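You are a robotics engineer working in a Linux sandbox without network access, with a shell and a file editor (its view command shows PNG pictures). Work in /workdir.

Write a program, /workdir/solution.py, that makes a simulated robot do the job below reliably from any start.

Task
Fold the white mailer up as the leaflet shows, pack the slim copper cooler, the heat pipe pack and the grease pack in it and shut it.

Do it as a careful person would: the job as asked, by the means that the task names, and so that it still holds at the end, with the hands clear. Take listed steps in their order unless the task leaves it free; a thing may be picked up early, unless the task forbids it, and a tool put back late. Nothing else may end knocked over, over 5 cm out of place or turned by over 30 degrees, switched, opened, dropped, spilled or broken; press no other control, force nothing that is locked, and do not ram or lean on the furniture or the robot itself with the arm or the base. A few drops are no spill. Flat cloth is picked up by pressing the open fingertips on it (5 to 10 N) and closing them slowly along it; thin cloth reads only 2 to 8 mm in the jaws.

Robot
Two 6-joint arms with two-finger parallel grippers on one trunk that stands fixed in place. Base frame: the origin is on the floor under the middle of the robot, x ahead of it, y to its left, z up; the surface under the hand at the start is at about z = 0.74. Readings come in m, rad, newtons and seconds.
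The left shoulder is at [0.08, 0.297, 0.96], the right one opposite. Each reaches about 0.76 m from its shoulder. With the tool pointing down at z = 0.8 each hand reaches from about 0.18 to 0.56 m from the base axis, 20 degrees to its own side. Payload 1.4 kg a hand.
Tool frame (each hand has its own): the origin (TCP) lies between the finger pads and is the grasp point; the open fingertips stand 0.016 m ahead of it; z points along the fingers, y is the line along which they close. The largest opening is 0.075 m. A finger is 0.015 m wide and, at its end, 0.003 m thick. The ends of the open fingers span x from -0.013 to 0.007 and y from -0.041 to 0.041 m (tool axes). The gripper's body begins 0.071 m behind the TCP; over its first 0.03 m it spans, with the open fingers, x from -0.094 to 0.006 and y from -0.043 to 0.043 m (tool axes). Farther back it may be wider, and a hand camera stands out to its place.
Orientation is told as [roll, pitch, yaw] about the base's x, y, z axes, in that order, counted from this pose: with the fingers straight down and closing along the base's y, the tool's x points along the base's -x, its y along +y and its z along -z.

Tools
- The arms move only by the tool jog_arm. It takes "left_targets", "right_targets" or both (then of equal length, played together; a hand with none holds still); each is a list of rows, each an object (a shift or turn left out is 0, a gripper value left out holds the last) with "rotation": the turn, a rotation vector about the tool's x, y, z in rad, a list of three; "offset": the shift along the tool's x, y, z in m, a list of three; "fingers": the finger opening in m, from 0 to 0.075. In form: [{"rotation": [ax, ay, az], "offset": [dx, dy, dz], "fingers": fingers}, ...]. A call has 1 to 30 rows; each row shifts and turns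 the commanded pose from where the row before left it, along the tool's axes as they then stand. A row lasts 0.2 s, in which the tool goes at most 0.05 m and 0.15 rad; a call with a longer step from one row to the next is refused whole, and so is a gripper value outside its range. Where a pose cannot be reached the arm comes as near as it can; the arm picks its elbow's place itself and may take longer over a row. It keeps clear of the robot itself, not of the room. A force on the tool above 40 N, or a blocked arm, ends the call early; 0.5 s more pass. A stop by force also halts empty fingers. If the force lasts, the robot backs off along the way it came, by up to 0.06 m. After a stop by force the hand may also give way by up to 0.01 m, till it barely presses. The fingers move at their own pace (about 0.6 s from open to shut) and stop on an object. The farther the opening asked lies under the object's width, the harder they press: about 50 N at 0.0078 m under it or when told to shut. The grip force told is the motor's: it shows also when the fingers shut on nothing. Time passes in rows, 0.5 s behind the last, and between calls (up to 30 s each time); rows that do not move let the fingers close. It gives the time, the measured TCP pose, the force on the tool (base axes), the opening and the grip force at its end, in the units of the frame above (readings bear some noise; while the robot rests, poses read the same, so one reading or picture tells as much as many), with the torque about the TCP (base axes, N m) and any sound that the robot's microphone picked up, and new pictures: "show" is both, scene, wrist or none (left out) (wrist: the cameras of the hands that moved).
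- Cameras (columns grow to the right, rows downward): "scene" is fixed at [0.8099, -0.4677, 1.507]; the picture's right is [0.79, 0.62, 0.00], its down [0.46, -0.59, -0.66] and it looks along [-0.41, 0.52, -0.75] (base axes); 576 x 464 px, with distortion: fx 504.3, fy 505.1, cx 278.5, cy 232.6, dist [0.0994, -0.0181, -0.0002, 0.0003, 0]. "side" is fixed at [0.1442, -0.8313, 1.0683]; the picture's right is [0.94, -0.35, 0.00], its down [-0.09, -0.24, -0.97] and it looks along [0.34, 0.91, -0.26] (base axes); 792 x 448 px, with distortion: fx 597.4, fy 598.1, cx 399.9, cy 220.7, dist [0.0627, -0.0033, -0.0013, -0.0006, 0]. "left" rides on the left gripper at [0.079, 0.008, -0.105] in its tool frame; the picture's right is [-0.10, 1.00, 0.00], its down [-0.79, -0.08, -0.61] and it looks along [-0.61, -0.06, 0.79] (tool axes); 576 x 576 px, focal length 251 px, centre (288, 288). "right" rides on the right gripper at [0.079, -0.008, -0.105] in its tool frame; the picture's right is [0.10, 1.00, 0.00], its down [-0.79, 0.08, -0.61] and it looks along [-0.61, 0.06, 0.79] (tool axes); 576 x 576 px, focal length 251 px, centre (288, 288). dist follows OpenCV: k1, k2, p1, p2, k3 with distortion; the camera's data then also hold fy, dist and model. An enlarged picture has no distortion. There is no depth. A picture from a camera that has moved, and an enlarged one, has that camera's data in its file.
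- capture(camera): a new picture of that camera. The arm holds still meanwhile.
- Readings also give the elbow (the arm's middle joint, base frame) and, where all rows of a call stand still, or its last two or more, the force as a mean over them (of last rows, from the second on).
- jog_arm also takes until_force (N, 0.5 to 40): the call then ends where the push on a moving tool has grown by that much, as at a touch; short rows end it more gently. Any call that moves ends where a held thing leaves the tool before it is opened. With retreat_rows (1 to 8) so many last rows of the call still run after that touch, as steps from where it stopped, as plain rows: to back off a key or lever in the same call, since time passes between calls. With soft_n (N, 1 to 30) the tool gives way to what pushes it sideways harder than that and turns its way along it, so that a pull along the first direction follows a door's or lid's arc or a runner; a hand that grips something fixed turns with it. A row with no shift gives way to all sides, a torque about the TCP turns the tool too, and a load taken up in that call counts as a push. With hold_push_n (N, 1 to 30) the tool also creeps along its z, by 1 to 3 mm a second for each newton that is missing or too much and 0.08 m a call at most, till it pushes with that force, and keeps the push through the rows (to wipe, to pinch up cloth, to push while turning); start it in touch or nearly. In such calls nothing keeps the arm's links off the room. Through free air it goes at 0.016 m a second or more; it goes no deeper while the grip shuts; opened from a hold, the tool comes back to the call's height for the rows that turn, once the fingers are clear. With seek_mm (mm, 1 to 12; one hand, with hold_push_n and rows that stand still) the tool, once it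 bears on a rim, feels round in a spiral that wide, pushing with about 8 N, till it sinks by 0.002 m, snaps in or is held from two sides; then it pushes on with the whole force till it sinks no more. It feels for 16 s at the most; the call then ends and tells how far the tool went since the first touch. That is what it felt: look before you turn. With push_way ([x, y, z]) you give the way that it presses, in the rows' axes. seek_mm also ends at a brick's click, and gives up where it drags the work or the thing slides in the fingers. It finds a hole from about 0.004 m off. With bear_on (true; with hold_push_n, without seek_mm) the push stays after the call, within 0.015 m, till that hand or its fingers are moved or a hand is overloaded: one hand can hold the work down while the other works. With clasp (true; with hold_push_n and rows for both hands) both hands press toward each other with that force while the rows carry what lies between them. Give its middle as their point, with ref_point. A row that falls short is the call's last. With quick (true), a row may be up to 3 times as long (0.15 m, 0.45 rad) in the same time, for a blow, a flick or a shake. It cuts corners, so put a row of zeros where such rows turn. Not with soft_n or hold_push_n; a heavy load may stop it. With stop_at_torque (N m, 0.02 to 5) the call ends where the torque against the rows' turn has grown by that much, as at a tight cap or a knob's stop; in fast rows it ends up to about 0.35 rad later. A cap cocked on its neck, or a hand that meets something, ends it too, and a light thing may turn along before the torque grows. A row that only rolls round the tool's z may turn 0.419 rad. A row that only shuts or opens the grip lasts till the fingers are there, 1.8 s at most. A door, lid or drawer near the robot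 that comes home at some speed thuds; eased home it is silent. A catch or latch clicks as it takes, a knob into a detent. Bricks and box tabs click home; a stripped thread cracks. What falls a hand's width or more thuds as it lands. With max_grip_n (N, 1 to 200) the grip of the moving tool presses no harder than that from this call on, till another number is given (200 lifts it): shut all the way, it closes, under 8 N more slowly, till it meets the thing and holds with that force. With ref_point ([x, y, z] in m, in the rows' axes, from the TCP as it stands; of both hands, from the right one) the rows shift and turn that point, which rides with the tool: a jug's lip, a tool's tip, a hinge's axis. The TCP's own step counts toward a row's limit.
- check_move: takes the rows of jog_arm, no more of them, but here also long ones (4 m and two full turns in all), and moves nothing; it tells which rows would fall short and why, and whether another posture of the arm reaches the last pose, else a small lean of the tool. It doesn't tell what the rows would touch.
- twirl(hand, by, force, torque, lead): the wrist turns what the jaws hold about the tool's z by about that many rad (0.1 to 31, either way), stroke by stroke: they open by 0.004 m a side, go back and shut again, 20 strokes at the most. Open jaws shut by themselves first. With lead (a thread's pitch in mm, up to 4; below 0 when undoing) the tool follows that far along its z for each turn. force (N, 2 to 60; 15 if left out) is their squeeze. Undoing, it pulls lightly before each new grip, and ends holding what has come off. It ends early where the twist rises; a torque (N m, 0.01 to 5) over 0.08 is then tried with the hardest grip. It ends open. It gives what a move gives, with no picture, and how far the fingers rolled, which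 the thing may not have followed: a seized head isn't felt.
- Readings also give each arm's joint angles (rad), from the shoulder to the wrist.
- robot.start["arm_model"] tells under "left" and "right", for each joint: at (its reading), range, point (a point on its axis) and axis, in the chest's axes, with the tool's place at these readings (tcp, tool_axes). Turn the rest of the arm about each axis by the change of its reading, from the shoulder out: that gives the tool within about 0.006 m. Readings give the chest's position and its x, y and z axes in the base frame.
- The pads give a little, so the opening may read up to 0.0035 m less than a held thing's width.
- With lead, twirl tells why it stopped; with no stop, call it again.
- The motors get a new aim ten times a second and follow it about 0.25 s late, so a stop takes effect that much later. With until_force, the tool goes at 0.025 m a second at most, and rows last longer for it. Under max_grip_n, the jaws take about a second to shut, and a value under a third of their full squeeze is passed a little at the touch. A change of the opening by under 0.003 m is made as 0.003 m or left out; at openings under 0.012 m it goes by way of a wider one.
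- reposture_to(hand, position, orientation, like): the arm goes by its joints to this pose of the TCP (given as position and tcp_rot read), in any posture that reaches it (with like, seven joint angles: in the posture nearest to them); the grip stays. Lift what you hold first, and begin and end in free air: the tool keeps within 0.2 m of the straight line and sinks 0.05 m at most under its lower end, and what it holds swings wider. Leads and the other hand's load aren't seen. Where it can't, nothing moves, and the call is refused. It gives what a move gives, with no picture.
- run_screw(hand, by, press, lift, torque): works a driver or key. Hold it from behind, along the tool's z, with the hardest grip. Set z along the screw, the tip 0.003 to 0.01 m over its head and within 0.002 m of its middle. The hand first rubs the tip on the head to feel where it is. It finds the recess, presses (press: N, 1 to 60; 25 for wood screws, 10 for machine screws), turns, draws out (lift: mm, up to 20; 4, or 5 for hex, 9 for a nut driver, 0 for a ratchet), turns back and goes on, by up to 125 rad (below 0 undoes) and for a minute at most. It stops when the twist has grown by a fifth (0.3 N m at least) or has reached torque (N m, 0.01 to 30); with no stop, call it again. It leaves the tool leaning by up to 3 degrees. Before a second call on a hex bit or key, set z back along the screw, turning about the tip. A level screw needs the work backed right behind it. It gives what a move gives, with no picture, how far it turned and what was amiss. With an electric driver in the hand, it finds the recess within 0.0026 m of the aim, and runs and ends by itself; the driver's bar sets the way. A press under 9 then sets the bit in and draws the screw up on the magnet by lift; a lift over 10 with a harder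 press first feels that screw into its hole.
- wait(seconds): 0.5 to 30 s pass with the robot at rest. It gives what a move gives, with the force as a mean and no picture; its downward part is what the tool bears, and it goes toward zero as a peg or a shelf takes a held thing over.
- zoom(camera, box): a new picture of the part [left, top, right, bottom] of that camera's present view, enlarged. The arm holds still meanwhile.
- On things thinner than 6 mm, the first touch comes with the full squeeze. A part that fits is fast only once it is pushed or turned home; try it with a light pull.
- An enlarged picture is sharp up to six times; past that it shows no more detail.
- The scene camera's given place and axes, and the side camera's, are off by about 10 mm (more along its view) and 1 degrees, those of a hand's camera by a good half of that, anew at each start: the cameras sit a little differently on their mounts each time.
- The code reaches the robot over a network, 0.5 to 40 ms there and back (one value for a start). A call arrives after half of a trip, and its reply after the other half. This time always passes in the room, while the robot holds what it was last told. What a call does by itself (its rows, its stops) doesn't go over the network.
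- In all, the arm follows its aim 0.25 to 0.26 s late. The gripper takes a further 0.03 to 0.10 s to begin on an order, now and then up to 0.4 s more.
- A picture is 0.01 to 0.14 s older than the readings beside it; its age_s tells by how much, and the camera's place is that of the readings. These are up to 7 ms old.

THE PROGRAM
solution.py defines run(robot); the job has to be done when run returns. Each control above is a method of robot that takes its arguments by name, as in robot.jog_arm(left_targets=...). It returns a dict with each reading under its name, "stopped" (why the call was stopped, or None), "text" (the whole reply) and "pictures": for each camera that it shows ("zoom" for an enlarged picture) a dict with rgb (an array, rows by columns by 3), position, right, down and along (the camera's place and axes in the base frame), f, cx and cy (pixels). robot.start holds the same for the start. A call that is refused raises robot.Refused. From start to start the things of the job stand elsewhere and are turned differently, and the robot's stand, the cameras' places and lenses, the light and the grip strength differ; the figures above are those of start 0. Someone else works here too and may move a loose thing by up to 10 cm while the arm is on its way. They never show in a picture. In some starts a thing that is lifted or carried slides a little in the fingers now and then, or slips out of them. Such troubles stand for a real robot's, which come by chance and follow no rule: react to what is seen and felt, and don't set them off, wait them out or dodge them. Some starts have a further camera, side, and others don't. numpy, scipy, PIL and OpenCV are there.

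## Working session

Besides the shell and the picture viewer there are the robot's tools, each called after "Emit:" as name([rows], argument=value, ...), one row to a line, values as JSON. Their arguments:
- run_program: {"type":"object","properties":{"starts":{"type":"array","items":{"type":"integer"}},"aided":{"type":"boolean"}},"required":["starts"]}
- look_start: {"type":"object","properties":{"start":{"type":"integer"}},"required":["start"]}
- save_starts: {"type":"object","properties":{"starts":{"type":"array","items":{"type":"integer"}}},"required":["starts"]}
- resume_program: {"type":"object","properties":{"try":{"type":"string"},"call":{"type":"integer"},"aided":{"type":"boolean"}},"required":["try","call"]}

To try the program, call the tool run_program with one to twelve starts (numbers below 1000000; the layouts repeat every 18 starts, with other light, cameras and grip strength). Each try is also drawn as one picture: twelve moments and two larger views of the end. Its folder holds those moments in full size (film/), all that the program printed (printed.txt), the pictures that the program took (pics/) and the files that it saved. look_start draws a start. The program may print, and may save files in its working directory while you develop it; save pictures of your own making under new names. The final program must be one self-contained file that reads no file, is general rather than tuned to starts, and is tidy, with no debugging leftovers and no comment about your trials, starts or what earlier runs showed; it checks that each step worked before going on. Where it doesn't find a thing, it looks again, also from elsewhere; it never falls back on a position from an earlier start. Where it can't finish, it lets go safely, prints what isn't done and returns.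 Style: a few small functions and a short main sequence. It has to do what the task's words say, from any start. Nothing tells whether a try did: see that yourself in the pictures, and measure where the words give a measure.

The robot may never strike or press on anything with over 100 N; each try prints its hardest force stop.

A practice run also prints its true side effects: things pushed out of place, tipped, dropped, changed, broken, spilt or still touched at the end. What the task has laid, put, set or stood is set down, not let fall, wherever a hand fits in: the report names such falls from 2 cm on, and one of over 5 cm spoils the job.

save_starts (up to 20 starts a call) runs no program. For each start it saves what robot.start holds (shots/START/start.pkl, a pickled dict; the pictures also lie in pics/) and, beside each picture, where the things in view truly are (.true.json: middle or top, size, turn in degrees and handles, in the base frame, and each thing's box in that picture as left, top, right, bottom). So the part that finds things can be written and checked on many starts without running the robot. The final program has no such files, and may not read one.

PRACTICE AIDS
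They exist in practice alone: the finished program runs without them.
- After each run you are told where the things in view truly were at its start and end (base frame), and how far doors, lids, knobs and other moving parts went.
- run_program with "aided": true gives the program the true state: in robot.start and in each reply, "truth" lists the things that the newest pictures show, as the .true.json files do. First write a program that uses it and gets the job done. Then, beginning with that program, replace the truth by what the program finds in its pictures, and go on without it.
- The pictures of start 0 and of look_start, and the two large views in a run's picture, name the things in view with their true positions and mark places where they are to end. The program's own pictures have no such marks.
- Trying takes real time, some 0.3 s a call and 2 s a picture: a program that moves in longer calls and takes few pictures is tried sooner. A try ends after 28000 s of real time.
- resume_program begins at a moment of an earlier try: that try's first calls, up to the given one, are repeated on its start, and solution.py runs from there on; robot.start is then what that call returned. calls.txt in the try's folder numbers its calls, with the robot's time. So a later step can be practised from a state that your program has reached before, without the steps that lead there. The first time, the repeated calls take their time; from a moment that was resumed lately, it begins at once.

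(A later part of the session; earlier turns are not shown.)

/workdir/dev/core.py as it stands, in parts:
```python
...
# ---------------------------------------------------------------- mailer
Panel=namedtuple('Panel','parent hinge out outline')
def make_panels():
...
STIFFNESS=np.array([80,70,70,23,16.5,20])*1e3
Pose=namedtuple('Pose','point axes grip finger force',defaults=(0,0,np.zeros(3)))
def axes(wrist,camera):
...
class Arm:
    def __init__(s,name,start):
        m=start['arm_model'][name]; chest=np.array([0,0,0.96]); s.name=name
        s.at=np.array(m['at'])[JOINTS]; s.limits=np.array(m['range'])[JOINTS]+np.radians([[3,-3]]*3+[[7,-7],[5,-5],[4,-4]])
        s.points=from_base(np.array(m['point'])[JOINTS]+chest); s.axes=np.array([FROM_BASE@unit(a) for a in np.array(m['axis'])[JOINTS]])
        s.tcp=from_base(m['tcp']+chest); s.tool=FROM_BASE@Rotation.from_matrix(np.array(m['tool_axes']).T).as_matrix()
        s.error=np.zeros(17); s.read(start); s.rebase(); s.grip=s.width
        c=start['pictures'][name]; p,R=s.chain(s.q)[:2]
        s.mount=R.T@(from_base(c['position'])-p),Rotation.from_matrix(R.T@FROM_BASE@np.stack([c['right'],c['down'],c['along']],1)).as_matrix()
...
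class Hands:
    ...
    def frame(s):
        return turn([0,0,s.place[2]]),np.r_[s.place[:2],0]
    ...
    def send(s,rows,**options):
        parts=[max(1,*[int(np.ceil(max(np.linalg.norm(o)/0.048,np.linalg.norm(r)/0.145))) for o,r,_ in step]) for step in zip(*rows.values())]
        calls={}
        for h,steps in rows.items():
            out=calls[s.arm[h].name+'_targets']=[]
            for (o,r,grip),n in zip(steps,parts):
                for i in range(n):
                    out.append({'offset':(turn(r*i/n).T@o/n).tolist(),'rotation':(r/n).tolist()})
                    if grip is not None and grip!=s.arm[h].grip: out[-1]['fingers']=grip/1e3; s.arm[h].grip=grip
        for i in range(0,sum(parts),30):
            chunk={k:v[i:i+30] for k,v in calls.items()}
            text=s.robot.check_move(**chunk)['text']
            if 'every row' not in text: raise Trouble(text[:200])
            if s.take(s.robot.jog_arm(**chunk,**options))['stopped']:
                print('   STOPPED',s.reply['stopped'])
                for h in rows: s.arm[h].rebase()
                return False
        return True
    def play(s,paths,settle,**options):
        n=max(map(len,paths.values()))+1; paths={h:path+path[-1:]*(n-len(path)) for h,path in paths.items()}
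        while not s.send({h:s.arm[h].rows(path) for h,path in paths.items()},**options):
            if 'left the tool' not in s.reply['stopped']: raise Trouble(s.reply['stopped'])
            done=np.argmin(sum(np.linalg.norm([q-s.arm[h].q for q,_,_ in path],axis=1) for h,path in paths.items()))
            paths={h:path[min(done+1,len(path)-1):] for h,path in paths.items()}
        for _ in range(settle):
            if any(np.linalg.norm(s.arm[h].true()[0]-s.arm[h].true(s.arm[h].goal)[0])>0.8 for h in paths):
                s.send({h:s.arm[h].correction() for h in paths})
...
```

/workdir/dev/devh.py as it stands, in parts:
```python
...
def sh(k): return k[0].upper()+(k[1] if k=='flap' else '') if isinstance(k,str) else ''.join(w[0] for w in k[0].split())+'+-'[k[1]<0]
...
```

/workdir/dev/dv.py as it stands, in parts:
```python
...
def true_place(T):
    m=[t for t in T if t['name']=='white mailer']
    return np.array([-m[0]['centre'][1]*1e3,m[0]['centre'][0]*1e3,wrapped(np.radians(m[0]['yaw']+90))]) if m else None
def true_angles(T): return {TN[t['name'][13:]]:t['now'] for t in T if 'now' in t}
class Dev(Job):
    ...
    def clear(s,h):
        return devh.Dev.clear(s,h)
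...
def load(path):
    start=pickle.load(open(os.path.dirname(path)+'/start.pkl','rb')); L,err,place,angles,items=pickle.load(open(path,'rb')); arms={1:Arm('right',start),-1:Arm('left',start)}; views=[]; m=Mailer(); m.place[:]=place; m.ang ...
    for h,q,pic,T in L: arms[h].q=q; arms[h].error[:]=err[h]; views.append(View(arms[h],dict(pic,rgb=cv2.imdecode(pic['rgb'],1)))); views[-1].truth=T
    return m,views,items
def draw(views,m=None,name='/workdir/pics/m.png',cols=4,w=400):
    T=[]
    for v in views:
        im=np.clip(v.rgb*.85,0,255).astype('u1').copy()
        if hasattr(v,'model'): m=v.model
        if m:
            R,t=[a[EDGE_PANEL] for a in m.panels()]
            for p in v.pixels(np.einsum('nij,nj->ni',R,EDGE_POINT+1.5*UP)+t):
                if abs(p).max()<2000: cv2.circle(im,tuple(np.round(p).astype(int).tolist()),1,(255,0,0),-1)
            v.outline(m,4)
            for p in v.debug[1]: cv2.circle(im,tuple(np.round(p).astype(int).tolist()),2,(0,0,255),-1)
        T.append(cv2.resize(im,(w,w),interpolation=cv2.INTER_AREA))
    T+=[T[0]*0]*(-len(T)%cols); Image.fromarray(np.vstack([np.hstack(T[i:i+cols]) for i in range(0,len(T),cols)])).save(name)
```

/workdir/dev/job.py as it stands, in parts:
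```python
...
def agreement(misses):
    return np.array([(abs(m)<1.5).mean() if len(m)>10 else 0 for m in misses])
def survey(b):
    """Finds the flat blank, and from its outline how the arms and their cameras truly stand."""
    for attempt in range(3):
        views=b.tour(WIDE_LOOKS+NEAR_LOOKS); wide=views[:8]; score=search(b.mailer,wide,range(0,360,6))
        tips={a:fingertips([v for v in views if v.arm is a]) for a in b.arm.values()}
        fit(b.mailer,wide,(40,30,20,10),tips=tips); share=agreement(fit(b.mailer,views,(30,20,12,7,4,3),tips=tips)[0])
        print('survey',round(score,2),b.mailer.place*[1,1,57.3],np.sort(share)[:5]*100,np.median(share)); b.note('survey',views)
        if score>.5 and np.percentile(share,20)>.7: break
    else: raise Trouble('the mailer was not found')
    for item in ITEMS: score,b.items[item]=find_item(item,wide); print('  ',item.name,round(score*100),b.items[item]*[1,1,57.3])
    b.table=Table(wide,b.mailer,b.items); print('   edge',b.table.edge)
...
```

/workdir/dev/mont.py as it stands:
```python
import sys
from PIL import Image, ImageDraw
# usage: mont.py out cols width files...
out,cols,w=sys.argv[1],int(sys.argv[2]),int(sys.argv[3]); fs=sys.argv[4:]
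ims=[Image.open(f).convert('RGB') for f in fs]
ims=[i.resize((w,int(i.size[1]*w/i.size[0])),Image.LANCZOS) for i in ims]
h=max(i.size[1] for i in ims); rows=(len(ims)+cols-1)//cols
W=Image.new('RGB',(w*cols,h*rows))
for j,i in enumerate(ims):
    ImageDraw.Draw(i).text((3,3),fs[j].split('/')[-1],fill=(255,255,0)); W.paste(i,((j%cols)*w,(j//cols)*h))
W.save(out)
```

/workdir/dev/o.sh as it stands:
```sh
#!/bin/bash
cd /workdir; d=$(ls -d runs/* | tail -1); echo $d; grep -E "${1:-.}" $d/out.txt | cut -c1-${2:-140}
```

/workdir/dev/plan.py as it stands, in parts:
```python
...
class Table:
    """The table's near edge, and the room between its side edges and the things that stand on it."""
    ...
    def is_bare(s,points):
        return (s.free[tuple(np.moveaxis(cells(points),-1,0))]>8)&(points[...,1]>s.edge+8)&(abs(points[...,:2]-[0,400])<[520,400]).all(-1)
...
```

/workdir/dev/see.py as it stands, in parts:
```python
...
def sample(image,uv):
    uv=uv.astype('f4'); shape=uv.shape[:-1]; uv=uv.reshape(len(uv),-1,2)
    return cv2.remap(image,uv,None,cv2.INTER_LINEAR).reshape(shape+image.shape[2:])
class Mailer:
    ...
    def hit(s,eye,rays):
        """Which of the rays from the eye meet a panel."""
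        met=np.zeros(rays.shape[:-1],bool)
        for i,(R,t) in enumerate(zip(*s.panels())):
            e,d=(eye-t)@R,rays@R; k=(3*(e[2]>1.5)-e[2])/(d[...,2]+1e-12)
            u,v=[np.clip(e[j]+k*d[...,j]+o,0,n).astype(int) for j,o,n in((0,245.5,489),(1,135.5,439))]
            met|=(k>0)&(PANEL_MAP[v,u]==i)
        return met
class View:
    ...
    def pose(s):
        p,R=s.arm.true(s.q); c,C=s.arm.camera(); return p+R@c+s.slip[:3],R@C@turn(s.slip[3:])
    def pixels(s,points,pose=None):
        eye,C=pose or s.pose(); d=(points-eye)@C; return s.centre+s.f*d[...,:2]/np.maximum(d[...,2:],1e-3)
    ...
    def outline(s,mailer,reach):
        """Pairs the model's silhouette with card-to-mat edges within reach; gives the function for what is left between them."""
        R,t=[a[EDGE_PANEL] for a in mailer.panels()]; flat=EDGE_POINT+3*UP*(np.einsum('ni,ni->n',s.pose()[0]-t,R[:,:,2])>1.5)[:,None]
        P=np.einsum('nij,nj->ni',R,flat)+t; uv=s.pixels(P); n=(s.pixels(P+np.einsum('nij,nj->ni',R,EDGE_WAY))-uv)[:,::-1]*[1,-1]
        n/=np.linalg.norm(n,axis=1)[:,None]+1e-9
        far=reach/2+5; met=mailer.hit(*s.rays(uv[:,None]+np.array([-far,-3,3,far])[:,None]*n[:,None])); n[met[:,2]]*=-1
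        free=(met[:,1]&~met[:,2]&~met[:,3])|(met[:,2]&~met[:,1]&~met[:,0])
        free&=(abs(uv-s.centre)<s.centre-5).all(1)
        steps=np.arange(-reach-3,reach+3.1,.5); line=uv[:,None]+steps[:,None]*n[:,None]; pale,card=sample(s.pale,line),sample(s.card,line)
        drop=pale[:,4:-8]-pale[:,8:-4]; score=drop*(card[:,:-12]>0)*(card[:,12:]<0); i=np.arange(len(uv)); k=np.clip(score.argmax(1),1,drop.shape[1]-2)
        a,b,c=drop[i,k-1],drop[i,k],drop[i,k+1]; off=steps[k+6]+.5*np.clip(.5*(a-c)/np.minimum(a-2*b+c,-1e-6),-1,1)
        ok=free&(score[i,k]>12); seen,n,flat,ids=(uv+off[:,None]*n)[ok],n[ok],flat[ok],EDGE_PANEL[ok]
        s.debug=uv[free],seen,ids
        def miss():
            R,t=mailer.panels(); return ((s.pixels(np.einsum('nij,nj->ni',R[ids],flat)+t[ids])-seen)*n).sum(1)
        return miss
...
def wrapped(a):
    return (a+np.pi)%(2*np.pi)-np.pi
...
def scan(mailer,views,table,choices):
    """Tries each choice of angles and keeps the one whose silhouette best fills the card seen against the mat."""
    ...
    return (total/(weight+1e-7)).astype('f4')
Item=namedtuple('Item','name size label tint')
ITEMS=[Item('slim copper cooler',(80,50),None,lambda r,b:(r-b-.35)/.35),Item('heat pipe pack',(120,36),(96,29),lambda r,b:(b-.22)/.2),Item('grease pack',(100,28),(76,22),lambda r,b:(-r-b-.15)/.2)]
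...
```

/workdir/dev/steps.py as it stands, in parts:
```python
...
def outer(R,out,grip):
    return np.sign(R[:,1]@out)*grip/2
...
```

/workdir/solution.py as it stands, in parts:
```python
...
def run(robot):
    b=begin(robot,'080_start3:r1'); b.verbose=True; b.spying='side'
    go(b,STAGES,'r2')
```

Emit:
resume_program(try="080_start3", call=990, aided=true)

```text
start 3: the program ran to its end; ended at 988 s after 80 calls; force stops 0; side effects: none; picture: runs/090_start3/film.png
truly, at the start (base frame, m): white mailer middle [0.456, -0.01, 0.741], turned -116.0 degrees; slim copper cooler middle [0.63, 0.434, 0.748], turned 148.0 degrees; white mailer inside top [0.46, -0.012, 0.743], turned -116.0 degrees; heat pipe pack middle [0.641, -0.262, 0.748], turned -97.0 degrees; grease pack middle [0.441, 0.235, 0.748], turned -49.0 degrees; white mailer right front ear middle [0.326, -0.075, 0.741], turned to -0.0 degrees (shut 90.0, open 0.0); white mailer right outer wall middle [0.401, -0.125, 0.741], turned to -0.0 degrees (shut 90.0, open 0.0); white mailer right wall top middle [0.384, -0.158, 0.741], turned to 0.0 degrees (shut 90.0, open 0.0); white mailer right inner wall middle [0.368, -0.191, 0.741], turned to 0.0 degrees (shut 90.0, open 0.0); white mailer front wall middle [0.375, 0.029, 0.741], turned to 0.0 degrees (shut 90.0, open 0.0); white mailer right back ear middle [0.486, -0.153, 0.741], turned to 0.0 degrees (shut 90.0, open 0.0); white mailer left front ear middle [0.427, 0.132, 0.741], turned to -0.0 degrees (shut 90.0, open 0.0); white mailer back wall middle [0.538, -0.05, 0.741], turned to -0.0 degrees (shut 90.0, open 0.0); white mailer right lid wing middle [0.571, -0.185, 0.741], turned to 0.0 degrees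 (shut 90.0, open 0.0); white mailer left outer wall middle [0.512, 0.105, 0.741], turned to -0.0 degrees (shut 90.0, open 0.0); white mailer left wall top middle [0.528, 0.138, 0.741], turned to 0.0 degrees (shut 90.0, open 0.0)
truly, at the end (base frame, m): white mailer middle [0.396, 0.001, 0.741], turned -94.0 degrees; slim copper cooler middle [0.63, 0.434, 0.748], turned 148.0 degrees; white mailer inside top [0.4, 0.0, 0.743], turned -94.0 degrees; heat pipe pack middle [0.641, -0.262, 0.748], turned -97.0 degrees; grease pack middle [0.427, 0.397, 0.748], turned 1.0 degrees; white mailer right lid wing middle [0.455, -0.111, 0.864], turned to 0.0 degrees (shut 90.0, open 0.0); white mailer right wall top middle [0.39, -0.089, 0.81], turned to 88.6 degrees (shut 90.0, open 0.0); white mailer tuck flap middle [0.47, -0.004, 0.949], turned to -0.0 degrees (shut 90.0, open 0.0); white mailer left lid wing middle [0.47, 0.103, 0.864], turned to -1.5 degrees (shut 90.0, open 0.0); white mailer right front ear middle [0.358, -0.087, 0.775], turned to 89.5 degrees (shut 90.0, open 0.0); white mailer right outer wall middle [0.39, -0.093, 0.776], turned to 89.6 degrees (shut 90.0, open 0.0); white mailer right inner wall middle [0.39, -0.086, 0.776], turned to 90.8 degrees (shut 90.0, open 0.0); white mailer lid middle [0.462, -0.004, 0.864], turned to -1.5 degrees (shut 90.0, open 0.0); white mailer right back ear middle [0.424, -0.092, 0.776], turned to 89.5 degrees (shut 90.0, open 0.0); white mailer left front ear middle [0.37, 0.099, 0.775], turned to 75.6 degrees (shut 90.0, open 0.0); white mailer front wall middle [0.339, 0.005, 0.775], turned to 88.6 degrees (shut 90.0, open 0.0)
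truly, parts that move: white mailer right front ear turns from 90 (shut) to 0 (open) degrees: -0 at the start, -70.9 to 151.4 on the way, 89.5 at the end; white mailer right outer wall turns from 90 (shut) to 0 (open) degrees: -0 at the start, -0 to 90.8 on the way, 89.6 at the end; white mailer right wall top turns from 90 (shut) to 0 (open) degrees: 0 at the start, -0.2 to 91.9 on the way, 88.6 at the end; white mailer right inner wall turns from 90 (shut) to 0 (open) degrees: 0 at the start, 0 to 110.1 on the way, 90.8 at the end; white mailer front wall turns from 90 (shut) to 0 (open) degrees: 0 at the start, -0.1 to 159 on the way, 88.6 at the end; white mailer right back ear turns from 90 (shut) to 0 (open) degrees: 0 at the start, 0 to 158.9 on the way, 89.5 at the end; white mailer left front ear turns from 90 (shut) to 0 (open) degrees: -0 at the start, -70.9 to 152.5 on the way, 75.6 at the end; white mailer back wall turns from 90 (shut) to 0 (open) degrees: -0 at the start, -0 to 86.2 on the way, 86.2 at the end
```

```bash
cd /workdir; dev/o.sh . 130 | tr -s ' ' | sed -n 7,32p; d=$(ls -d runs/* | tail -1); cd $d; python3 ../../dev/mont.py /workdir/pics/m.png 4 400 $(ls e??.png | head -8)
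```

```text
L [-200 350 150] e [ 9. 13.1 31.6] F [3. 6. 2.] w 75.0/0 t 934
inspect [-3. -2.8 1.6] [93.2 74.5]
 >> n01 t=936 place-true [-0.6 5. 0.6] B=86/87 F=88/88 be-=91/85 fe+=90/88 i+=91/90 o+=90/89 t+=90/90
L [-250. -8. 70.] e [11. 23.7 33. ] F [ 3. -6. 2.] w 0.0/39 t 940
L [-250. -8. 10.] e [12.5 2.7 6. ] F [ 5. -6. 2.] w 0.0/39 t 942
L [-250. -8. 4.] e [14.7 32.1 19.7] F [-5. 6. -4.] w 0.0/39 t 943
L [-228. -8. 4.] e [16.9 32.7 35.5] F [-3. 4. -5.] w 0.0/39 t 945
 >> e04 | [ -1. 396. -4.]
L [-222. -8. 33.] e [14.3 30.5 39.3] F [-3. 6. -4.] w 0.0/40 t 947
 >> e06 | [ -1. 396. -4.]
L [-76. -8. 124.] e [11.1 17.1 44.9] F [-2. 1. 4.] w 70.4/0 t 952
 >> e07 | [ -1. 396. -4.]
L [-72. -8. 52.] e [ 6.1 20.7 31.5] F [-0. -1. -5.] w 27.4/0 t 956
 >> e08 | [ -1. 396. -4.]
L [-64. -8. 11.] e [15.3 33.8 46.9] F [-5. -6. 1.] w 31.4/0 t 958
 >> e09 L=-3 | [ -1. 396. -4.]
L [-90. -8. 10.] e [15.6 34.4 45.7] F [ 2. 3. -4.] w 0.0/36 t 960
 >> e10 | [ -1. 396. -4.]
L [-90. -8. 10.] e [15.6 34.3 46.3] F [ 2. 3. -3.] w 0.0/35 t 961
L [-90. -8. 6.] e [ 3.7 15.2 14. ] F [2. 2. 5.] w 0.0/35 t 963
 >> e11 be-=82 fe-=76 | [ -1. 396. -4.]
L [-90. -43. 88.] e [13.7 29.1 46.5] F [ 3. 6. -1.] w 26.0/0 t 966
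L [-87 -20 85] e [ 0.2 -1.1 -1.9] F [-3. -8. -1.] w 0.0/39 t 968
L [-87 -20 72] e [ -5.6 -10.4 -8.4] F [ 0. -1. 2.] w 0.0/39 t 971
L [-87 -20 90] e [ 8.1 22.9 43.9] F [-1. -0. -5.] w 0.0/39 t 972
 >> e12 L=-2 be-=78 | [ -1. 396. -4.]
```

View /workdir/pics/m.png

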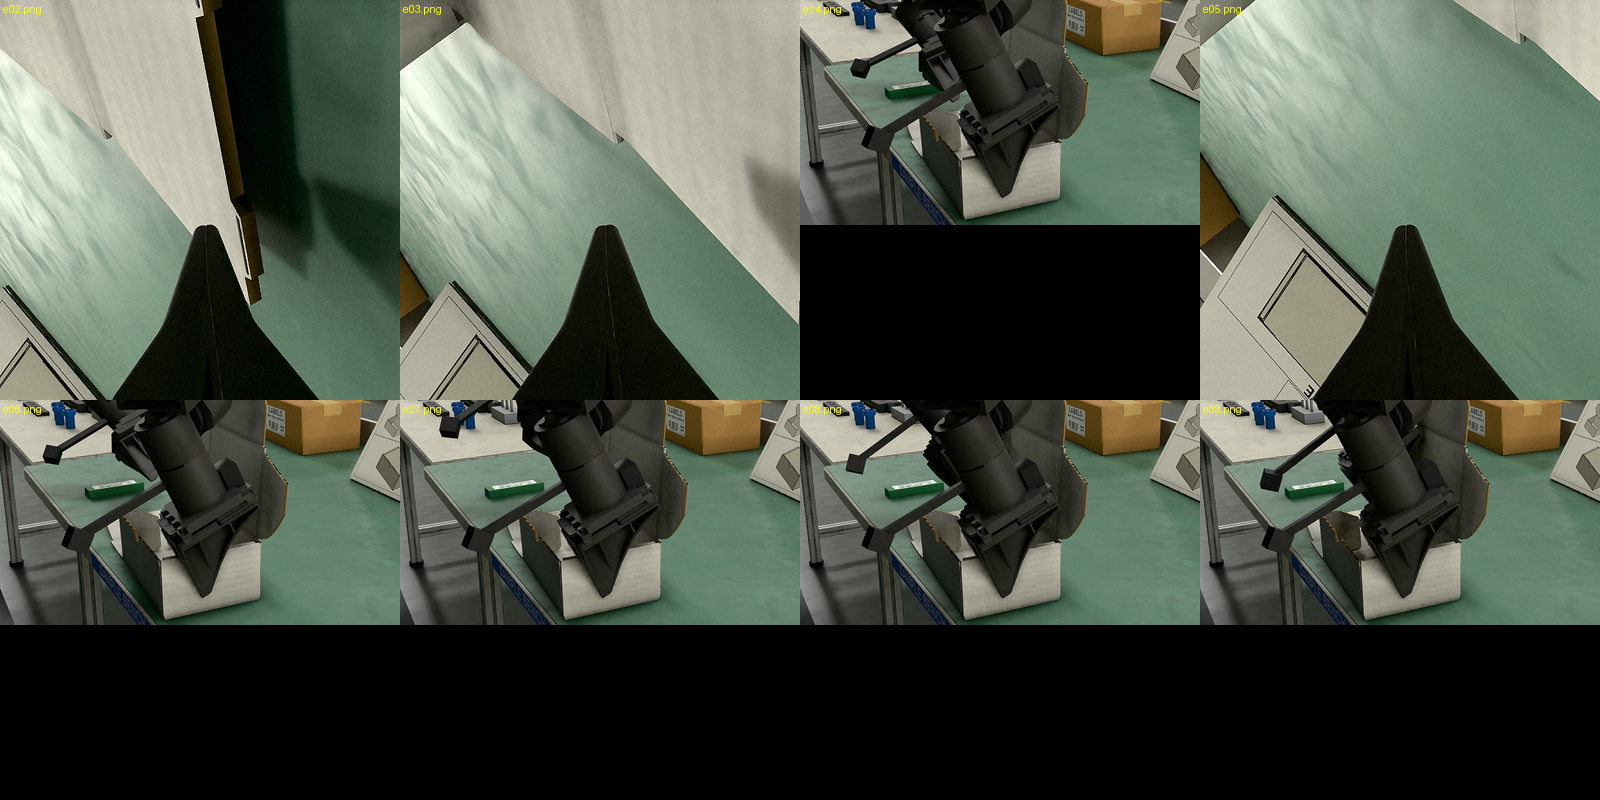

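```bash
cd /workdir; head -6 runs/090_start3/out.txt | tr -s ' ' | cut -c1-90; cat > dev/t_scan.py <<'E'
import sys,time; sys.path.insert(0,'/workdir/dev')
from dv import *
def table_of(run):
    f=sorted(glob.glob(f'/workdir/runs/{run}/n*_survey.pkl'))[-1]; m,views,items=load(f)
    return Table(views[:8],m,{it:items[it.name] for it in ITEMS} if items else {})
for run,src in(('080_start2','080_start2'),('087_start2','080_start2'),('080_start3','080_start3')):
    T=table_of(src); A={}
    for f in sorted(glob.glob(f'/workdir/runs/{run}/n*_inspect.pkl')):
        if run=='080_start2' and int(f[-14:-12])>20: break
        m,views,_=load(f)
        for v in views: A.update(true_angles(v.truth))
        boxed=m['back']>60; out=[]; t=time.time()
        names=[('wing',1),('wing',-1),'flap','lid',('inner',1),('inner',-1)] if boxed else [('back ear',1),('back ear',-1),('inner',1),('inner',-1),'front',('front ear',1),('front ear',-1)]
        for n in names:
            keep=m.angles.copy(); sc=scan(m,views,T,[{n:a} for a in range(-64,140,4)]); out.append(f'{sh(n)}={A.get(n,np.nan):.0f}/{m[n]:.0f}'); m.angles[:]=keep
        print(run[-6:],f[-15:-12],len(views),' '.join(out),round(time.time()-t))
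E
python dev/t_scan.py
```

```text
R [ 90. -33. 82.] e [ 1.3 -1. -2.6] F [ 0. 2. -4.] w 28.0/0 t 921
R [90. -8. 25.] e [ 3.1 -5.5 -3.8] F [ 4. -6. 2.] w 28.0/0 t 923
R [90. -8. 25.] e [ 2. -5.8 -4.4] F [-1. -2. 11.] w 8.6/50 t 925
L [-90. -16. 88.] e [10.5 26.8 47.7] F [ 3. 7. -2.] w 26.2/0 t 927
L [-125 320 200] e [ 5.2 5.3 29.5] F [ 0. -2. -3.] w 75.0/0 t 930
L [-200 350 150] e [ 9. 13.1 31.6] F [3. 6. 2.] w 75.0/0 t 934
start2 n08 4 be+=12/12 be-=0/0 i+=0/4 i-=0/0 F=0/0 fe+=0/0 fe-=0/4 3
start2 n09 4 be+=92/92 be-=0/0 i+=0/0 i-=0/-4 F=0/0 fe+=0/0 fe-=0/0 2
start2 n10 4 be+=92/88 be-=12/8 i+=0/0 i-=0/-4 F=0/0 fe+=0/0 fe-=0/-4 3
start2 n11 4 be+=92/88 be-=92/96 i+=0/0 i-=0/-4 F=0/0 fe+=0/0 fe-=0/-4 3
start2 n12 4 be+=92/92 be-=92/88 i+=10/12 i-=0/-4 F=0/0 fe+=0/0 fe-=0/0 3
start2 n13 4 be+=92/88 be-=92/96 i+=10/16 i-=10/8 F=0/0 fe+=0/0 fe-=0/-4 3
start2 n14 4 be+=92/92 be-=92/92 i+=10/16 i-=10/8 F=16/16 fe+=0/0 fe-=0/0 3
start2 n15 4 be+=92/92 be-=92/92 i+=10/16 i-=10/12 F=90/80 fe+=-32/-32 fe-=-32/-28 3
start2 n16 4 be+=92/92 be-=92/92 i+=10/16 i-=10/12 F=85/80 fe+=88/16 fe-=-32/-28 3
start2 n17 4 be+=92/92 be-=92/92 i+=10/16 i-=10/12 F=85/84 fe+=88/92 fe-=87/32 2
start2 n18 2 w+=0/4 w-=0/-64 Fl=0/-12 L=-0/0 i+=10/16 i-=10/12 1
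start2 n19 2 w+=0/8 w-=0/4 Fl=0/128 L=-0/4 i+=99/-16 i-=10/12 1
start2 n20 6 w+=0/4 w-=0/4 Fl=0/4 L=0/8 i+=98/4 i-=93/-48 3
start2 n01 6 w+=87/84 w-=-1/0 Fl=-9/-12 L=1/4 i+=98/24 i-=86/-52 3
start2 n02 6 w+=87/88 w-=87/84 Fl=-9/-12 L=1/4 i+=86/68 i-=86/-52 3
start2 n03 6 w+=86/84 w-=86/84 Fl=58/56 L=-41/-40 i+=86/92 i-=86/-64 3
start2 n07 6 w+=86/88 w-=86/88 Fl=57/136 L=-40/-36 i+=86/88 i-=86/-64 4
start2 n08 6 w+=89/76 w-=89/72 Fl=88/88 L=92/112 i+=86/80 i-=86/-28 4
start3 n26 4 be+=12/12 be-=0/0 i+=0/0 i-=0/0 F=0/0 fe+=0/0 fe-=0/0 3
start3 n27 4 be+=93/92 be-=0/0 i+=0/0 i-=0/0 F=0/4 fe+=0/4 fe-=0/0 3
start3 n28 4 be+=93/92 be-=11/12 i+=0/0 i-=0/0 F=0/4 fe+=0/0 fe-=0/-4 3
start3 n29 4 be+=93/92 be-=92/92 i+=0/0 i-=0/0 F=0/-4 fe+=0/0 fe-=0/0 3
start3 n30 4 be+=93/96 be-=91/92 i+=9/12 i-=0/0 F=0/-4 fe+=0/-4 fe-=0/0 3
start3 n31 4 be+=93/92 be-=91/92 i+=9/12 i-=8/8 F=0/0 fe+=0/-4 fe-=0/0 3
start3 n32 4 be+=93/96 be-=91/92 i+=9/16 i-=8/8 F=18/16 fe+=0/0 fe-=0/0 3
start3 n33 4 be+=93/96 be-=91/96 i+=9/16 i-=8/12 F=92/76 fe+=-38/-36 fe-=-38/-36 3
start3 n34 4 be+=93/96 be-=91/92 i+=9/16 i-=8/8 F=85/68 fe+=88/8 fe-=-38/-32 3
start3 n35 4 be+=93/96 be-=91/92 i+=9/20 i-=8/8 F=84/80 fe+=88/108 fe-=88/24 3
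start3 n36 2 w+=0/0 w-=0/16 Fl=nan/-64 L=-0/0 i+=9/12 i-=8/8 1
start3 n37 2 w+=0/60 w-=-1/0 Fl=nan/64 L=-1/-8 i+=91/-64 i-=8/8 1
start3 n38 6 w+=0/4 w-=-1/-4 Fl=-0/0 L=-2/0 i+=91/-44 i-=8/136 4
start3 n39 6 w+=84/84 w-=-1/-4 Fl=-8/-12 L=0/4 i+=91/-56 i-=8/136 3
start3 n40 6 w+=84/84 w-=-1/-4 Fl=-8/-12 L=0/4 i+=91/-56 i-=8/136 4
start3 n41 6 w+=84/76 w-=-1/60 Fl=-8/88 L=0/-12 i+=91/-56 i-=8/136 4
```

```bash
cd /workdir; cat > dev/t_loc.py <<'E'
import sys,time; sys.path.insert(0,'/workdir/dev')
from dv import *
def table_of(run):
    f=sorted(glob.glob(f'/workdir/runs/{run}/n*_survey.pkl'))[-1]; m,views,items=load(f); T=[t for v in views for t in v.truth]
    return Table(views[:8],m,{it:items[it.name] for it in ITEMS} if items else {}),m.place-true_place(T)
def search2(mailer,views,turns,table,radius=1e9):
    n=78; span=np.arange(-n,n+1)*CELL; M,o=mailer.frame(); near=o+np.stack(np.meshgrid(span,span,[0],indexing='ij'),-1)[:,:,0]; pairs=[]; best=(-1e9,)
    bare=table.is_bare(GRID); out=9*(np.linalg.norm(GRID-o,axis=2)>radius)
    for v in views:
        eye=v.pose()[0]; inside=mailer.hit(eye,near-eye).astype('f4'); ring=cv2.dilate(inside,np.ones((15,15)))-inside; uv=v.pixels(GRID); card=sample(v.card*v.open,uv)
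        pairs.append((np.where(bare,card,np.minimum(card,0)),inside/inside.sum()-ring/ring.sum()))
    for a in turns:
        spin=cv2.getRotationMatrix2D((n,n),a,1)
        score=sum(cv2.filter2D(seen,-1,cv2.warpAffine(shape,spin,shape.shape),borderType=cv2.BORDER_CONSTANT) for seen,shape in pairs)-out
        best=max(best,(score.max(),a,*GRID[np.unravel_index(score.argmax(),score.shape)][:2]))
    mailer.place[:]=best[2],best[3],wrapped(mailer.place[2]+np.radians(best[1])); return best[0]/len(views)
def inl(ms): return sum((abs(m)<1.5).sum() for m in ms)
rng=np.random.default_rng(0); np.set_printoptions(precision=1,suppress=True)
for run,ns in(('080_start2',(15,17,18,19,20,21)),('080_start3',(35,36,37,39))):
    T,g=table_of(run)
    for k in ns:
        f=f'/workdir/runs/{run}/n{k}_inspect.pkl'; m,views,_=load(f); p=true_place([t for v in views for t in v.truth])+g; a0=m.angles.copy(); p0=m.place.copy()
        if k==21: m['back']=90; m['flap']=-9; m['wing',1]=86; a0=m.angles.copy()
        for trial in range(2):
            s0=p0 if trial==0 else p+np.r_[rng.uniform(-20,20,2),rng.uniform(-.1,.1)]; out=[]
            for mode in range(3):
                m.place[:]=s0; m.angles[:]=a0; t=time.time(); sc=0
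                for v in views: v.slip[:]=0
                if mode==2:
                    sc=search2(m,views,range(-36,37,6),T,130); sc=search2(m,views,range(-6,7,2),T,40)
                if mode==1: fit(m,views,(40,28,20))
                ms=fit(m,views,(14,9,6,4,3),np.where(m.angles!=0,6,.7)*(np.arange(len(NAMES))>0))[0]
                out.append(f'{(m.place-p)*[1,1,57.3]} {inl(ms)/len(views):.0f} {np.median(agreement(ms))*100:.0f}')
            print(run[-1],k,((s0-p)*[1,1,57.3]).round(),' | '.join(out).replace('  ',' '),round(sc,2))
E
python dev/t_loc.py
```

```text
2 15 [-0.  1. -1.] [-0.5 0.6 -0.9] 152 95 | [-0.5 0.6 -0.9] 152 95 | [-0.4 0.6 -0.9] 153 95 1.39
2 15 [ 5. -9. -5.] [-0.3 0.5 -0.9] 153 96 | [-0.5 0.6 -0.9] 152 95 | [-0.5 0.6 -0.9] 152 95 1.37
2 17 [ 0.  0. -1.] [ 0.4 0.5 -0.9] 162 95 | [ 0.4 0.5 -0.9] 162 95 | [ 0.4 0.5 -0.9] 162 95 1.5
2 17 [-19.  13.   5.] [1.1 5.1 0. ] 122 86 | [ 0.4 0.5 -0.9] 162 95 | [ 0.4 0.5 -0.9] 163 95 1.5
2 18 [-1. -0. -0.] [-0.6 0. -0.2] 76 88 | [-0.6 -0. -0.2] 77 89 | [-0.7 -0. -0.2] 76 89 1.11
2 18 [4. 9. 0.] [-1.8 6.3 -2.3] 58 64 | [-0.6 -0. -0.2] 76 89 | [-0.6 -0. -0.2] 78 89 1.11
2 19 [-1.  1.  0.] [-0.9 1.3 0.1] 80 95 | [-0.8 1.3 0.1] 82 97 | [-1.  1.2 0.1] 80 94 0.93
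2 19 [17. 13. -6.] [ 7.4 14.8 0.1] 35 82 | [-1.  1.4 0.1] 81 94 | [-0.9 1.4 0.1] 80 94 0.92
2 20 [0. 0. 0.] [-0.  0.4 0.1] 92 75 | [0. 0.9 0. ] 91 74 | [0. 0.4 0.1] 92 75 1.24
2 20 [ 14. -19.   3.] [0.1 0.3 0.2] 81 77 | [-0.  0.7 -0. ] 89 73 | [-0.  0.4 0.1] 93 76 1.18
2 21 [77. 28. 26.] [68.7 28.1 19.9] 6 0 | [13.9 16.1 13.2] 38 58 | [-0.4 1. -0.6] 95 82 0.91
2 21 [-13.  15.   0.] [-0.4 0.6 -0.8] 95 83 | [-0.4 0.6 -0.8] 95 83 | [-0.4 0.6 -0.8] 96 84 1.4
3 35 [ 1. -1. -0.] [ 0.9 -1. -0.1] 181 91 | [ 0.9 -1. -0.1] 181 92 | [ 0.9 -1.1 -0.1] 182 92 1.44
3 35 [-8. -3. -5.] [ 0.9 -1.1 -0.1] 181 92 | [ 0.9 -1. -0.1] 181 91 | [ 0.9 -1. -0.1] 180 91 1.42
3 36 [-3. 12. -4.] [-2.5 12.3 -4.1] 55 64 | [-2.6 12.7 -4.1] 56 65 | [-2.2 12.3 -3.9] 54 63 1.02
3 36 [-15.   7.   2.] [ 0.8 -0.1 0.2] 92 92 | [ 0.9 -0.1 0.2] 84 92 | [ 0.8 -0.2 0.2] 92 92 1.04
3 37 [-0.  2.  0.] [-0.5 1.9 0.2] 66 83 | [-0.3 3.  0.7] 74 84 | [-0.5 2.2 0.3] 68 84 1.07
3 37 [ 5. -5.  6.] [-0.2 2.9 0.6] 72 82 | [-0.3 2.7 0.5] 68 83 | [-0.4 2.9 0.6] 68 84 1.05
3 39 [2. 0. 0.] [1.6 0.3 0.2] 98 80 | [1.6 0.3 0.2] 100 82 | [1.6 0.3 0.2] 100 82 1.17
3 39 [19.  7.  2.] [2.5 0.3 0.3] 97 81 | [1.7 0.3 0.2] 99 80 | [1.6 0.3 0.2] 99 80 1.15
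```

```bash
cd /workdir; python - <<'E'
import pickle,glob,numpy as np
for s in range(0,18,3):
    st=pickle.load(open(f'shots/{s}/start.pkl','rb')); print(s,st['chest position'],np.round(st['chest axes'],4).tolist()[0],np.round(st['left_position'],2),np.round(st['right_position'],2))
print([k for k in st])
E
grep -rh "fall short\|every row" runs/*/out.txt runs/*/printed.txt | cut -c1-260 | sort | uniq -c | sort -rn | head -6; sed -n 1,9p dev/devh.py | cut -c1-200; grep -n -A8 "class Counter" dev/devh.py | cut -c1-160; sed -n 27,34p dev/devh.py | cut -c1-200
```

```text
0 [0.0001, -0.0, 0.9601] [1.0, -0.0002, 0.0] [0.35 0.25 0.95] [ 0.27 -0.06  1.01]
3 [-0.0001, 0.0, 0.9599] [1.0, 0.0, 0.0] [0.3  0.15 1.01] [ 0.32 -0.1   0.95]
6 [-0.0001, 0.0001, 0.96] [1.0, -0.0002, 0.0] [0.36 0.17 0.95] [ 0.32 -0.09  0.95]
9 [0.0, 0.0002, 0.9601] [1.0, -0.0002, 0.0] [0.33 0.39 0.98] [ 0.27 -0.01  0.98]
12 [-0.0001, 0.0002, 0.96] [1.0, -0.0002, 0.0] [0.31 0.12 0.95] [ 0.31 -0.11  0.95]
15 [-0.0001, 0.0003, 0.96] [1.0, -0.0002, 0.0] [0.36 0.16 0.95] [ 0.31 -0.12  0.95]
['stopped', 'text', 'clock', 'left_position', 'left_tcp_rot', 'left_ft_force', 'left_moment', 'left_grip_width', 'left_finger_force', 'left_joint angles', 'left_elbow', 'right_position', 'right_tcp_rot', 'right_ft_force', 'right_moment', 'right_grip_width', 'right_finger_force', 'right_joint angles', 'right_elbow', 'chest position', 'chest axes', 'pictures', 'arm_model']
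      5     if 'every row' not in text: raise Trouble(text[:200])
      1 {'stopped': None, 'text': 'every row is in reach', 'every row is in reach': '', 'pictures': {}}
      1 {'stopped': None, 'text': "right hand would fall short: row 1 (row 1: the arm would meet the robot's body; short by 0.069 m and 0.471 rad; no clear posture reaches the last pose from here)", 'right hand would fall short': "row 1 (row 1: the arm would meet the 
      1 core.Trouble: right hand would fall short: row 3 (row 3: the arm would meet the robot's body; short by 0.017 m and 0.0 rad; no clear posture reaches the last pose from here; it does with the tool turned by [-0.244,
      1 core.Trouble: right hand would fall short: row 1, 2, 3 (row 1: the arm would meet the robot's body; short by 0.004 m and 0.0 rad; no clear posture reaches the last pose from here; it does with the tool turned by [-
      1 core.Trouble: right hand would fall short: row 1 (row 1: the arm would meet the robot's body; short by 0.024 m and 0.07 rad; no clear posture reaches the last pose from here; it does with the tool turned by [-0.192
import sys,pickle,os,glob
from core import *
from PIL import Image
from blank import project
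np.set_printoptions(precision=1,suppress=True,linewidth=200)
TN={'front wall':'front','back wall':'back','lid':'lid','tuck flap':'flap'}
for w,s in(('right',1),('left',-1)):
    for a,b in(('front ear','front ear'),('back ear','back ear'),('outer wall','outer'),('wall top','top'),('inner wall','inner'),('lid wing','wing')): TN[w+' '+a]=(b,s)
def sh(k): return k[0].upper()+(k[1] if k=='flap' else '') if isinstance(k,str) else ''.join(w[0] for w in k[0].split())+'+-'[k[1]<0]
34:class Counter:
35-    def __init__(s,r,n): s.r=r; s.n=n; s.start=r.start
36-    def __getattr__(s,k):
37-        f=getattr(s.r,k)
38-        def g(**a): s.n+=1; return f(**a)
39-        return g
40-class Dev(Hands):
41-    fake=False; k=0; verbose=True; shown={}
42-    def move(s,poses,*a,**k):
    for x in range(-15,80,5): P.append((x,0,-125)); lab.append('stalk')
    return np.array(P),lab
def pdist(P,poly):
    A=np.array(poly,float); B=np.roll(A,-1,0); d=B-A; v=P[:,None,:2]-A
    t=np.clip((v*d).sum(2)/(d*d).sum(1),0,1); e=np.linalg.norm(v-t[...,None]*d,axis=2).min(1)
    c=((A[:,1]>P[:,1:2])!=(B[:,1]>P[:,1:2]))&(P[:,:1]<A[:,0]+d[:,0]*(P[:,1:2]-A[:,1])/np.where(d[:,1]==0,1e-9,d[:,1]))
    return np.hypot(np.where(c.sum(1)%2,0,e),P[:,2]-1.5)-1.5
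class Counter:
```

```bash
cd /workdir; cat > dev/final.py <<'E'
"""Folds the white mailer, packs the cooler, the heat pipe pack and the grease pack in it and shuts it.

Lengths are in mm, forces in N, folds and leans in degrees. The table frame has x to the robot's right, y ahead of it
and z above the table top. The mailer's frame lies under the middle of its base, with y toward the lid. A place is
(x, y, turn in rad). Hands, and the sides of the mailer, are numbered 1 (right) and -1 (left).
"""
from collections import namedtuple
from itertools import product

import cv2
import numpy as np
from scipy.spatial.transform import Rotation

X, Y, UP = np.eye(3)
HANDS = (1, -1)
FROM_BASE = np.array([-Y, X, UP])
TABLE_HEIGHT = 740


class Trouble(Exception):
    """A step did not work out."""


# ---------------------------------------------------------------------------------------------------------- geometry

def sin(degrees):
    return np.sin(np.radians(degrees))


def cos(degrees):
    return np.cos(np.radians(degrees))


def length(vectors):
    return np.linalg.norm(vectors, axis=-1)


def unit(vector):
    return np.array(vector, float) / length(vector)


def wrapped(angle):
    return (angle + np.pi) % (2 * np.pi) - np.pi


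def turn(vector):
    return cv2.Rodrigues(np.array(vector, float))[0]


def turn_of(matrix):
    return Rotation.from_matrix(matrix).as_rotvec()


def from_base(points):
    return np.array(points) @ FROM_BASE.T * 1e3 - TABLE_HEIGHT * UP


def posed(points, place):
    return points @ turn(place[2] * UP).T + [place[0], place[1], 0]


def gap(points, others):
    return length(points[:, None, :2] - others[:, :2]).min()


def grid(centre, half, cell, z=0):
    spans = [middle + np.arange(-reach, reach + cell / 2, cell) for middle, reach in zip(centre, half)]
    return np.stack(np.meshgrid(*spans, [z], indexing='ij'), -1)[:, :, 0].astype(float)


# -------------------------------------------------------------------------------------------------------- the mailer

Panel = namedtuple('Panel', 'parent hinge out outline')


def make_panels():
    """The panels of the flat blank, each with the panel it hangs on, a point of that crease and the way out of it."""
    def whole(half):
        return half + [(-x, y) for x, y in half[::-1] if x]

    front = [(90.5, -56.5), (90.5, -124), (10.5, -124), (9.1, -118.7), (5.3, -114.9), (0, -113.5)]
    flap = [(77.7, 234), (77.7, 274), (75, 284.5), (67.3, 292.3), (56.7, 295.3)]
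    ear = [(90, 59.5), (139, 59.5), (142.7, 63), (142.7, 105.7), (117.5, 119.7), (90, 122)]
    inner = [(168.2, 53.5), (234.5, 50.5), (234.5, 40), (238, 38), (238, 21), (234.5, 19)]
    wing = [(82, 125.5), (91, 128), (101, 133), (111.5, 141), (124, 153), (141, 173), (141, 206.5), (82.7, 227)]
    panels = {'base': Panel(None, (0, 0), (0, 1), whole([(93.3, -56.5), (93.3, 56.5)])),
              'front': Panel('base', (0, -56.5), (0, -1), whole(front)),
              'back': Panel('base', (0, 56.5), (0, 1), whole([(90.5, 56.5), (90.5, 124.5)])),
              'lid': Panel('back', (0, 124.5), (0, 1), whole([(82.7, 124.5), (82.7, 234)])),
              'flap': Panel('lid', (0, 234), (0, 1), whole(flap))}
    for side in HANDS:
        for name, parent, outline in (
                ('front ear', 'front', [(x, -y) for x, y in ear]),
                ('back ear', 'back', ear),
                ('outer', 'base', [(93.3, -57.8), (161.3, -57.8), (161.3, 57.8), (93.3, 57.8)]),
                ('top', ('outer', side), [(161.3, -53.7), (168.2, -53.5), (168.2, 53.5), (161.3, 53.7)]),
                ('inner', ('top', side), [(x, -y) for x, y in inner] + inner[::-1]),
                ('wing', 'lid', wing)):
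            outline = [(side * x, y) for x, y in outline]
            panels[name, side] = Panel(parent, (outline[0][0], 0), (side, 0), outline)
    return panels


def make_panel_map():
    """The panel's number at each mm of the flat blank."""
    numbers = np.full((440, 490), -1, np.int32)
    for number, panel in enumerate(PANELS.values()):
        cv2.fillPoly(numbers, [np.round(panel.outline + MAP_ORIGIN).astype(np.int32)], number)
    return numbers


def make_edges():
    """Points along all edges of the flat blank: their panels, the points and the edges' directions."""
    rows = []
    for number, panel in enumerate(PANELS.values()):
        for a, b in zip(np.array(panel.outline), np.roll(panel.outline, -1, 0)):
            count = int(length(b - a) / 7)
            rows += [[number, *(a + (b - a) * (i + .5) / count), 0, *unit(b - a), 0] for i in range(count)]
    rows = np.array(rows)
    return rows[:, 0].astype(int), rows[:, 1:4], rows[:, 4:]


CARD = 3
MAP_ORIGIN = np.array([245, 135])
PANELS = make_panels()
NAMES = list(PANELS)
PANEL_MAP = make_panel_map()
EDGE_PANEL, EDGE_POINT, EDGE_WAY = make_edges()


def panel_at(points):
    column, row = [np.clip(points[..., i] + MAP_ORIGIN[i] + .5, 0, PANEL_MAP.shape[1 - i] - 1) for i in (0, 1)]
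    return PANEL_MAP[row.astype(int), column.astype(int)]


class Mailer:
    """Where the mailer is and how far each crease is folded; mailer[name] is a panel's fold."""

    def __init__(self):
        self.place = np.array([0, 400, 0.])
        self.folds = np.zeros(len(NAMES))
        self.doubts = np.array([6. * (name != 'base') for name in NAMES])

    def __getitem__(self, name):
        return self.folds[NAMES.index(name)]

    def __setitem__(self, name, fold):
        self.folds[NAMES.index(name)] = fold

    def lock(self, *names):
        for name in names:
            self[name] = 90
            self.doubts[NAMES.index(name)] = 1

    def frames(self):
        """For each panel, the rotation and shift from the flat blank to the table frame."""
        frames = {'base': (turn(self.place[2] * UP), np.r_[self.place[:2], 0])}
        for (name, panel), fold in list(zip(PANELS.items(), self.folds))[1:]:
            axes, origin = frames[panel.parent]
            hinge = np.r_[panel.hinge, CARD / 2]
            bend = turn(np.radians(fold) * np.array([panel.out[1], -panel.out[0], 0]))
            frames[name] = axes @ bend, origin + axes @ (hinge - bend @ hinge)
        return [np.array(part) for part in zip(*frames.values())]

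    def folded(self, points, panels):
        axes, origins = self.frames()
        return np.einsum('nij,nj->ni', axes[panels], points) + origins[panels]

    def hit(self, eye, rays):
        """Which of the rays from the eye meet a panel."""
        met = np.zeros(rays.shape[:-1], bool)
        for number, (axes, origin) in enumerate(zip(*self.frames())):
            start, ways = (eye - origin) @ axes, rays @ axes
            reach = (CARD * (start[2] > CARD / 2) - start[2]) / (ways[..., 2:] + 1e-12)
            met |= (reach[..., 0] > 0) & (panel_at(start + reach * ways) == number)
        return met


# ---------------------------------------------------------------------------------------------------------- the arms

JOINTS = [0, 1, 3, 4, 5, 6]
DEAD_BAND = np.radians([.35, 1.3, .9, 1.2, 1.1, 1.0])
STIFFNESS = np.array([80, 70, 70, 23, 16.5, 20]) * 1e3
LIMIT_MARGINS = np.radians([3, 3, 3, 7, 5, 4])[:, None] * [1, -1]
WRIST_SAG = 7.5e-5 * np.array([0, 0, 0, 1, 1, 0])
GRIPPER_MIDDLE = np.array([-44, 0, -90])
# The errors of an arm: its joints' zeros, its base's shift and tilt, its camera's shift and turn.
ERROR_SPREAD = np.r_[np.radians([1, 1, 1, 4, 2, 2]), 15, 15, 15, .01, .01, 8, 8, 8, .02, .02, .02]

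# A pose puts the fingertip that is `finger` off the tool's middle at the point, pushing there with the force.
Pose = namedtuple('Pose', 'point axes grip finger force', defaults=(0, 0, np.zeros(3)))
Waypoint = namedtuple('Waypoint', 'joints bend grip')


def tool_axes(wrist, camera):
    """The tool's axes with the wrist and the hand's camera toward these directions."""
    z = -unit(wrist)
    x = unit(camera - z * (z @ camera))
    return np.stack([x, np.cross(z, x), z], 1)


def astride(out, camera, lean, tilt=0):
    """Tool axes with the jaws along `out`, the wrist tilted to the camera's side and then leaning outward."""
    return turn(np.radians(lean) * np.cross(UP, out)) @ tool_axes(UP * cos(tilt) + camera * sin(tilt), camera)


def fingertip(finger):
    return np.array([1, finger, 16.])


def outer_finger(axes, out, grip):
    return np.sign(axes[:, 1] @ out) * grip / 2


def raised(pose, z):
    return pose._replace(point=np.r_[pose.point[:2], z], force=np.zeros(3))


def shifted(pose, by):
    return pose._replace(point=pose.point + by, force=np.zeros(3))


def drawn_back(pose, by):
    return shifted(pose, -by * pose.axes[:, 2])


def gripping(pose, grip):
    return pose._replace(grip=grip)


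class Arm:
    """One arm: its kinematics, its last readings, where it should be (goal) and what its motors are told (aim)."""

    def __init__(self, name, start):
        model, chest, picture = start['arm_model'][name], np.array(start['chest position']), start['pictures'][name]
        self.name = name
        self.home = np.array(model['at'])[JOINTS]
        self.limits = np.array(model['range'])[JOINTS] + LIMIT_MARGINS
        self.pivots = from_base(np.array(model['point'])[JOINTS] + chest)
        self.spindles = np.array([FROM_BASE @ unit(axis) for axis in np.array(model['axis'])[JOINTS]])
        self.tool = from_base(model['tcp'] + chest), FROM_BASE @ turn(turn_of(np.array(model['tool_axes']).T))
        self.error = np.zeros(len(ERROR_SPREAD))
        self.read(start)
        self.relax()
        self.aim, self.grip = self.joints, self.width
        tcp, axes = self.chain(self.joints)[:2]
        camera = FROM_BASE @ np.stack([picture['right'], picture['down'], picture['along']], 1)
        self.mount = axes.T @ (from_base(picture['position']) - tcp), turn(turn_of(axes.T @ camera))

    def read(self, reply):
        self.joints = np.array(reply[f'{self.name}_joint angles'])[JOINTS]
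        self.width = reply[f'{self.name}_grip_width'] * 1e3
        self.moment = FROM_BASE @ reply[f'{self.name}_moment'] * 1e3

    def relax(self):
        self.goal, self.bend, self.lead, self.push = self.joints, np.zeros(6), np.zeros(6), np.zeros(3)

    def camera(self):
        return self.mount[0] + self.error[11:14], self.mount[1] @ turn(self.error[14:])

    def chain(self, joints):
        """The TCP, the tool's axes, and the joints' pivots and spindles, as the robot itself reckons them."""
        axes, origin, pivots, spindles = np.eye(3), np.zeros(3), [], []
        for pivot, spindle, angle in zip(self.pivots, self.spindles, joints - self.home):
            pivots.append(axes @ pivot + origin)
            spindles.append(axes @ spindle)
            bend = turn(spindle * angle)
            axes, origin = axes @ bend, origin + axes @ (pivot - bend @ pivot)
        return axes @ self.tool[0] + origin, axes @ self.tool[1], np.array(pivots), np.array(spindles)

    def levers(self, joints, point):
        """How a point of the tool moves with each joint."""
        tcp, axes, pivots, spindles = self.chain(joints)
        return np.cross(spindles, tcp + axes @ point - pivots)

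    def true(self, joints):
        """The TCP and the tool's axes as they truly stand at these joint readings."""
        sag = WRIST_SAG * (self.levers(joints, GRIPPER_MIDDLE) @ -UP)
        tcp, axes = self.chain(joints + self.error[:6] + sag)[:2]
        tilt = turn([*self.error[9:11], 0])
        return tilt @ (tcp - self.pivots[0]) + self.pivots[0] + self.error[6:9], tilt @ axes

    def solve(self, tcp, axes, joints):
        """The joints, near these, that bring the tool to the pose, and by how much they miss it."""
        for _ in range(40):
            at, facing = self.true(joints)
            miss = np.r_[tcp - at, 150 * turn_of(axes @ facing.T)]
            if miss @ miss < .002:
                break
            slopes = np.vstack([self.levers(joints, np.zeros(3)).T, 150 * self.chain(joints)[3].T])
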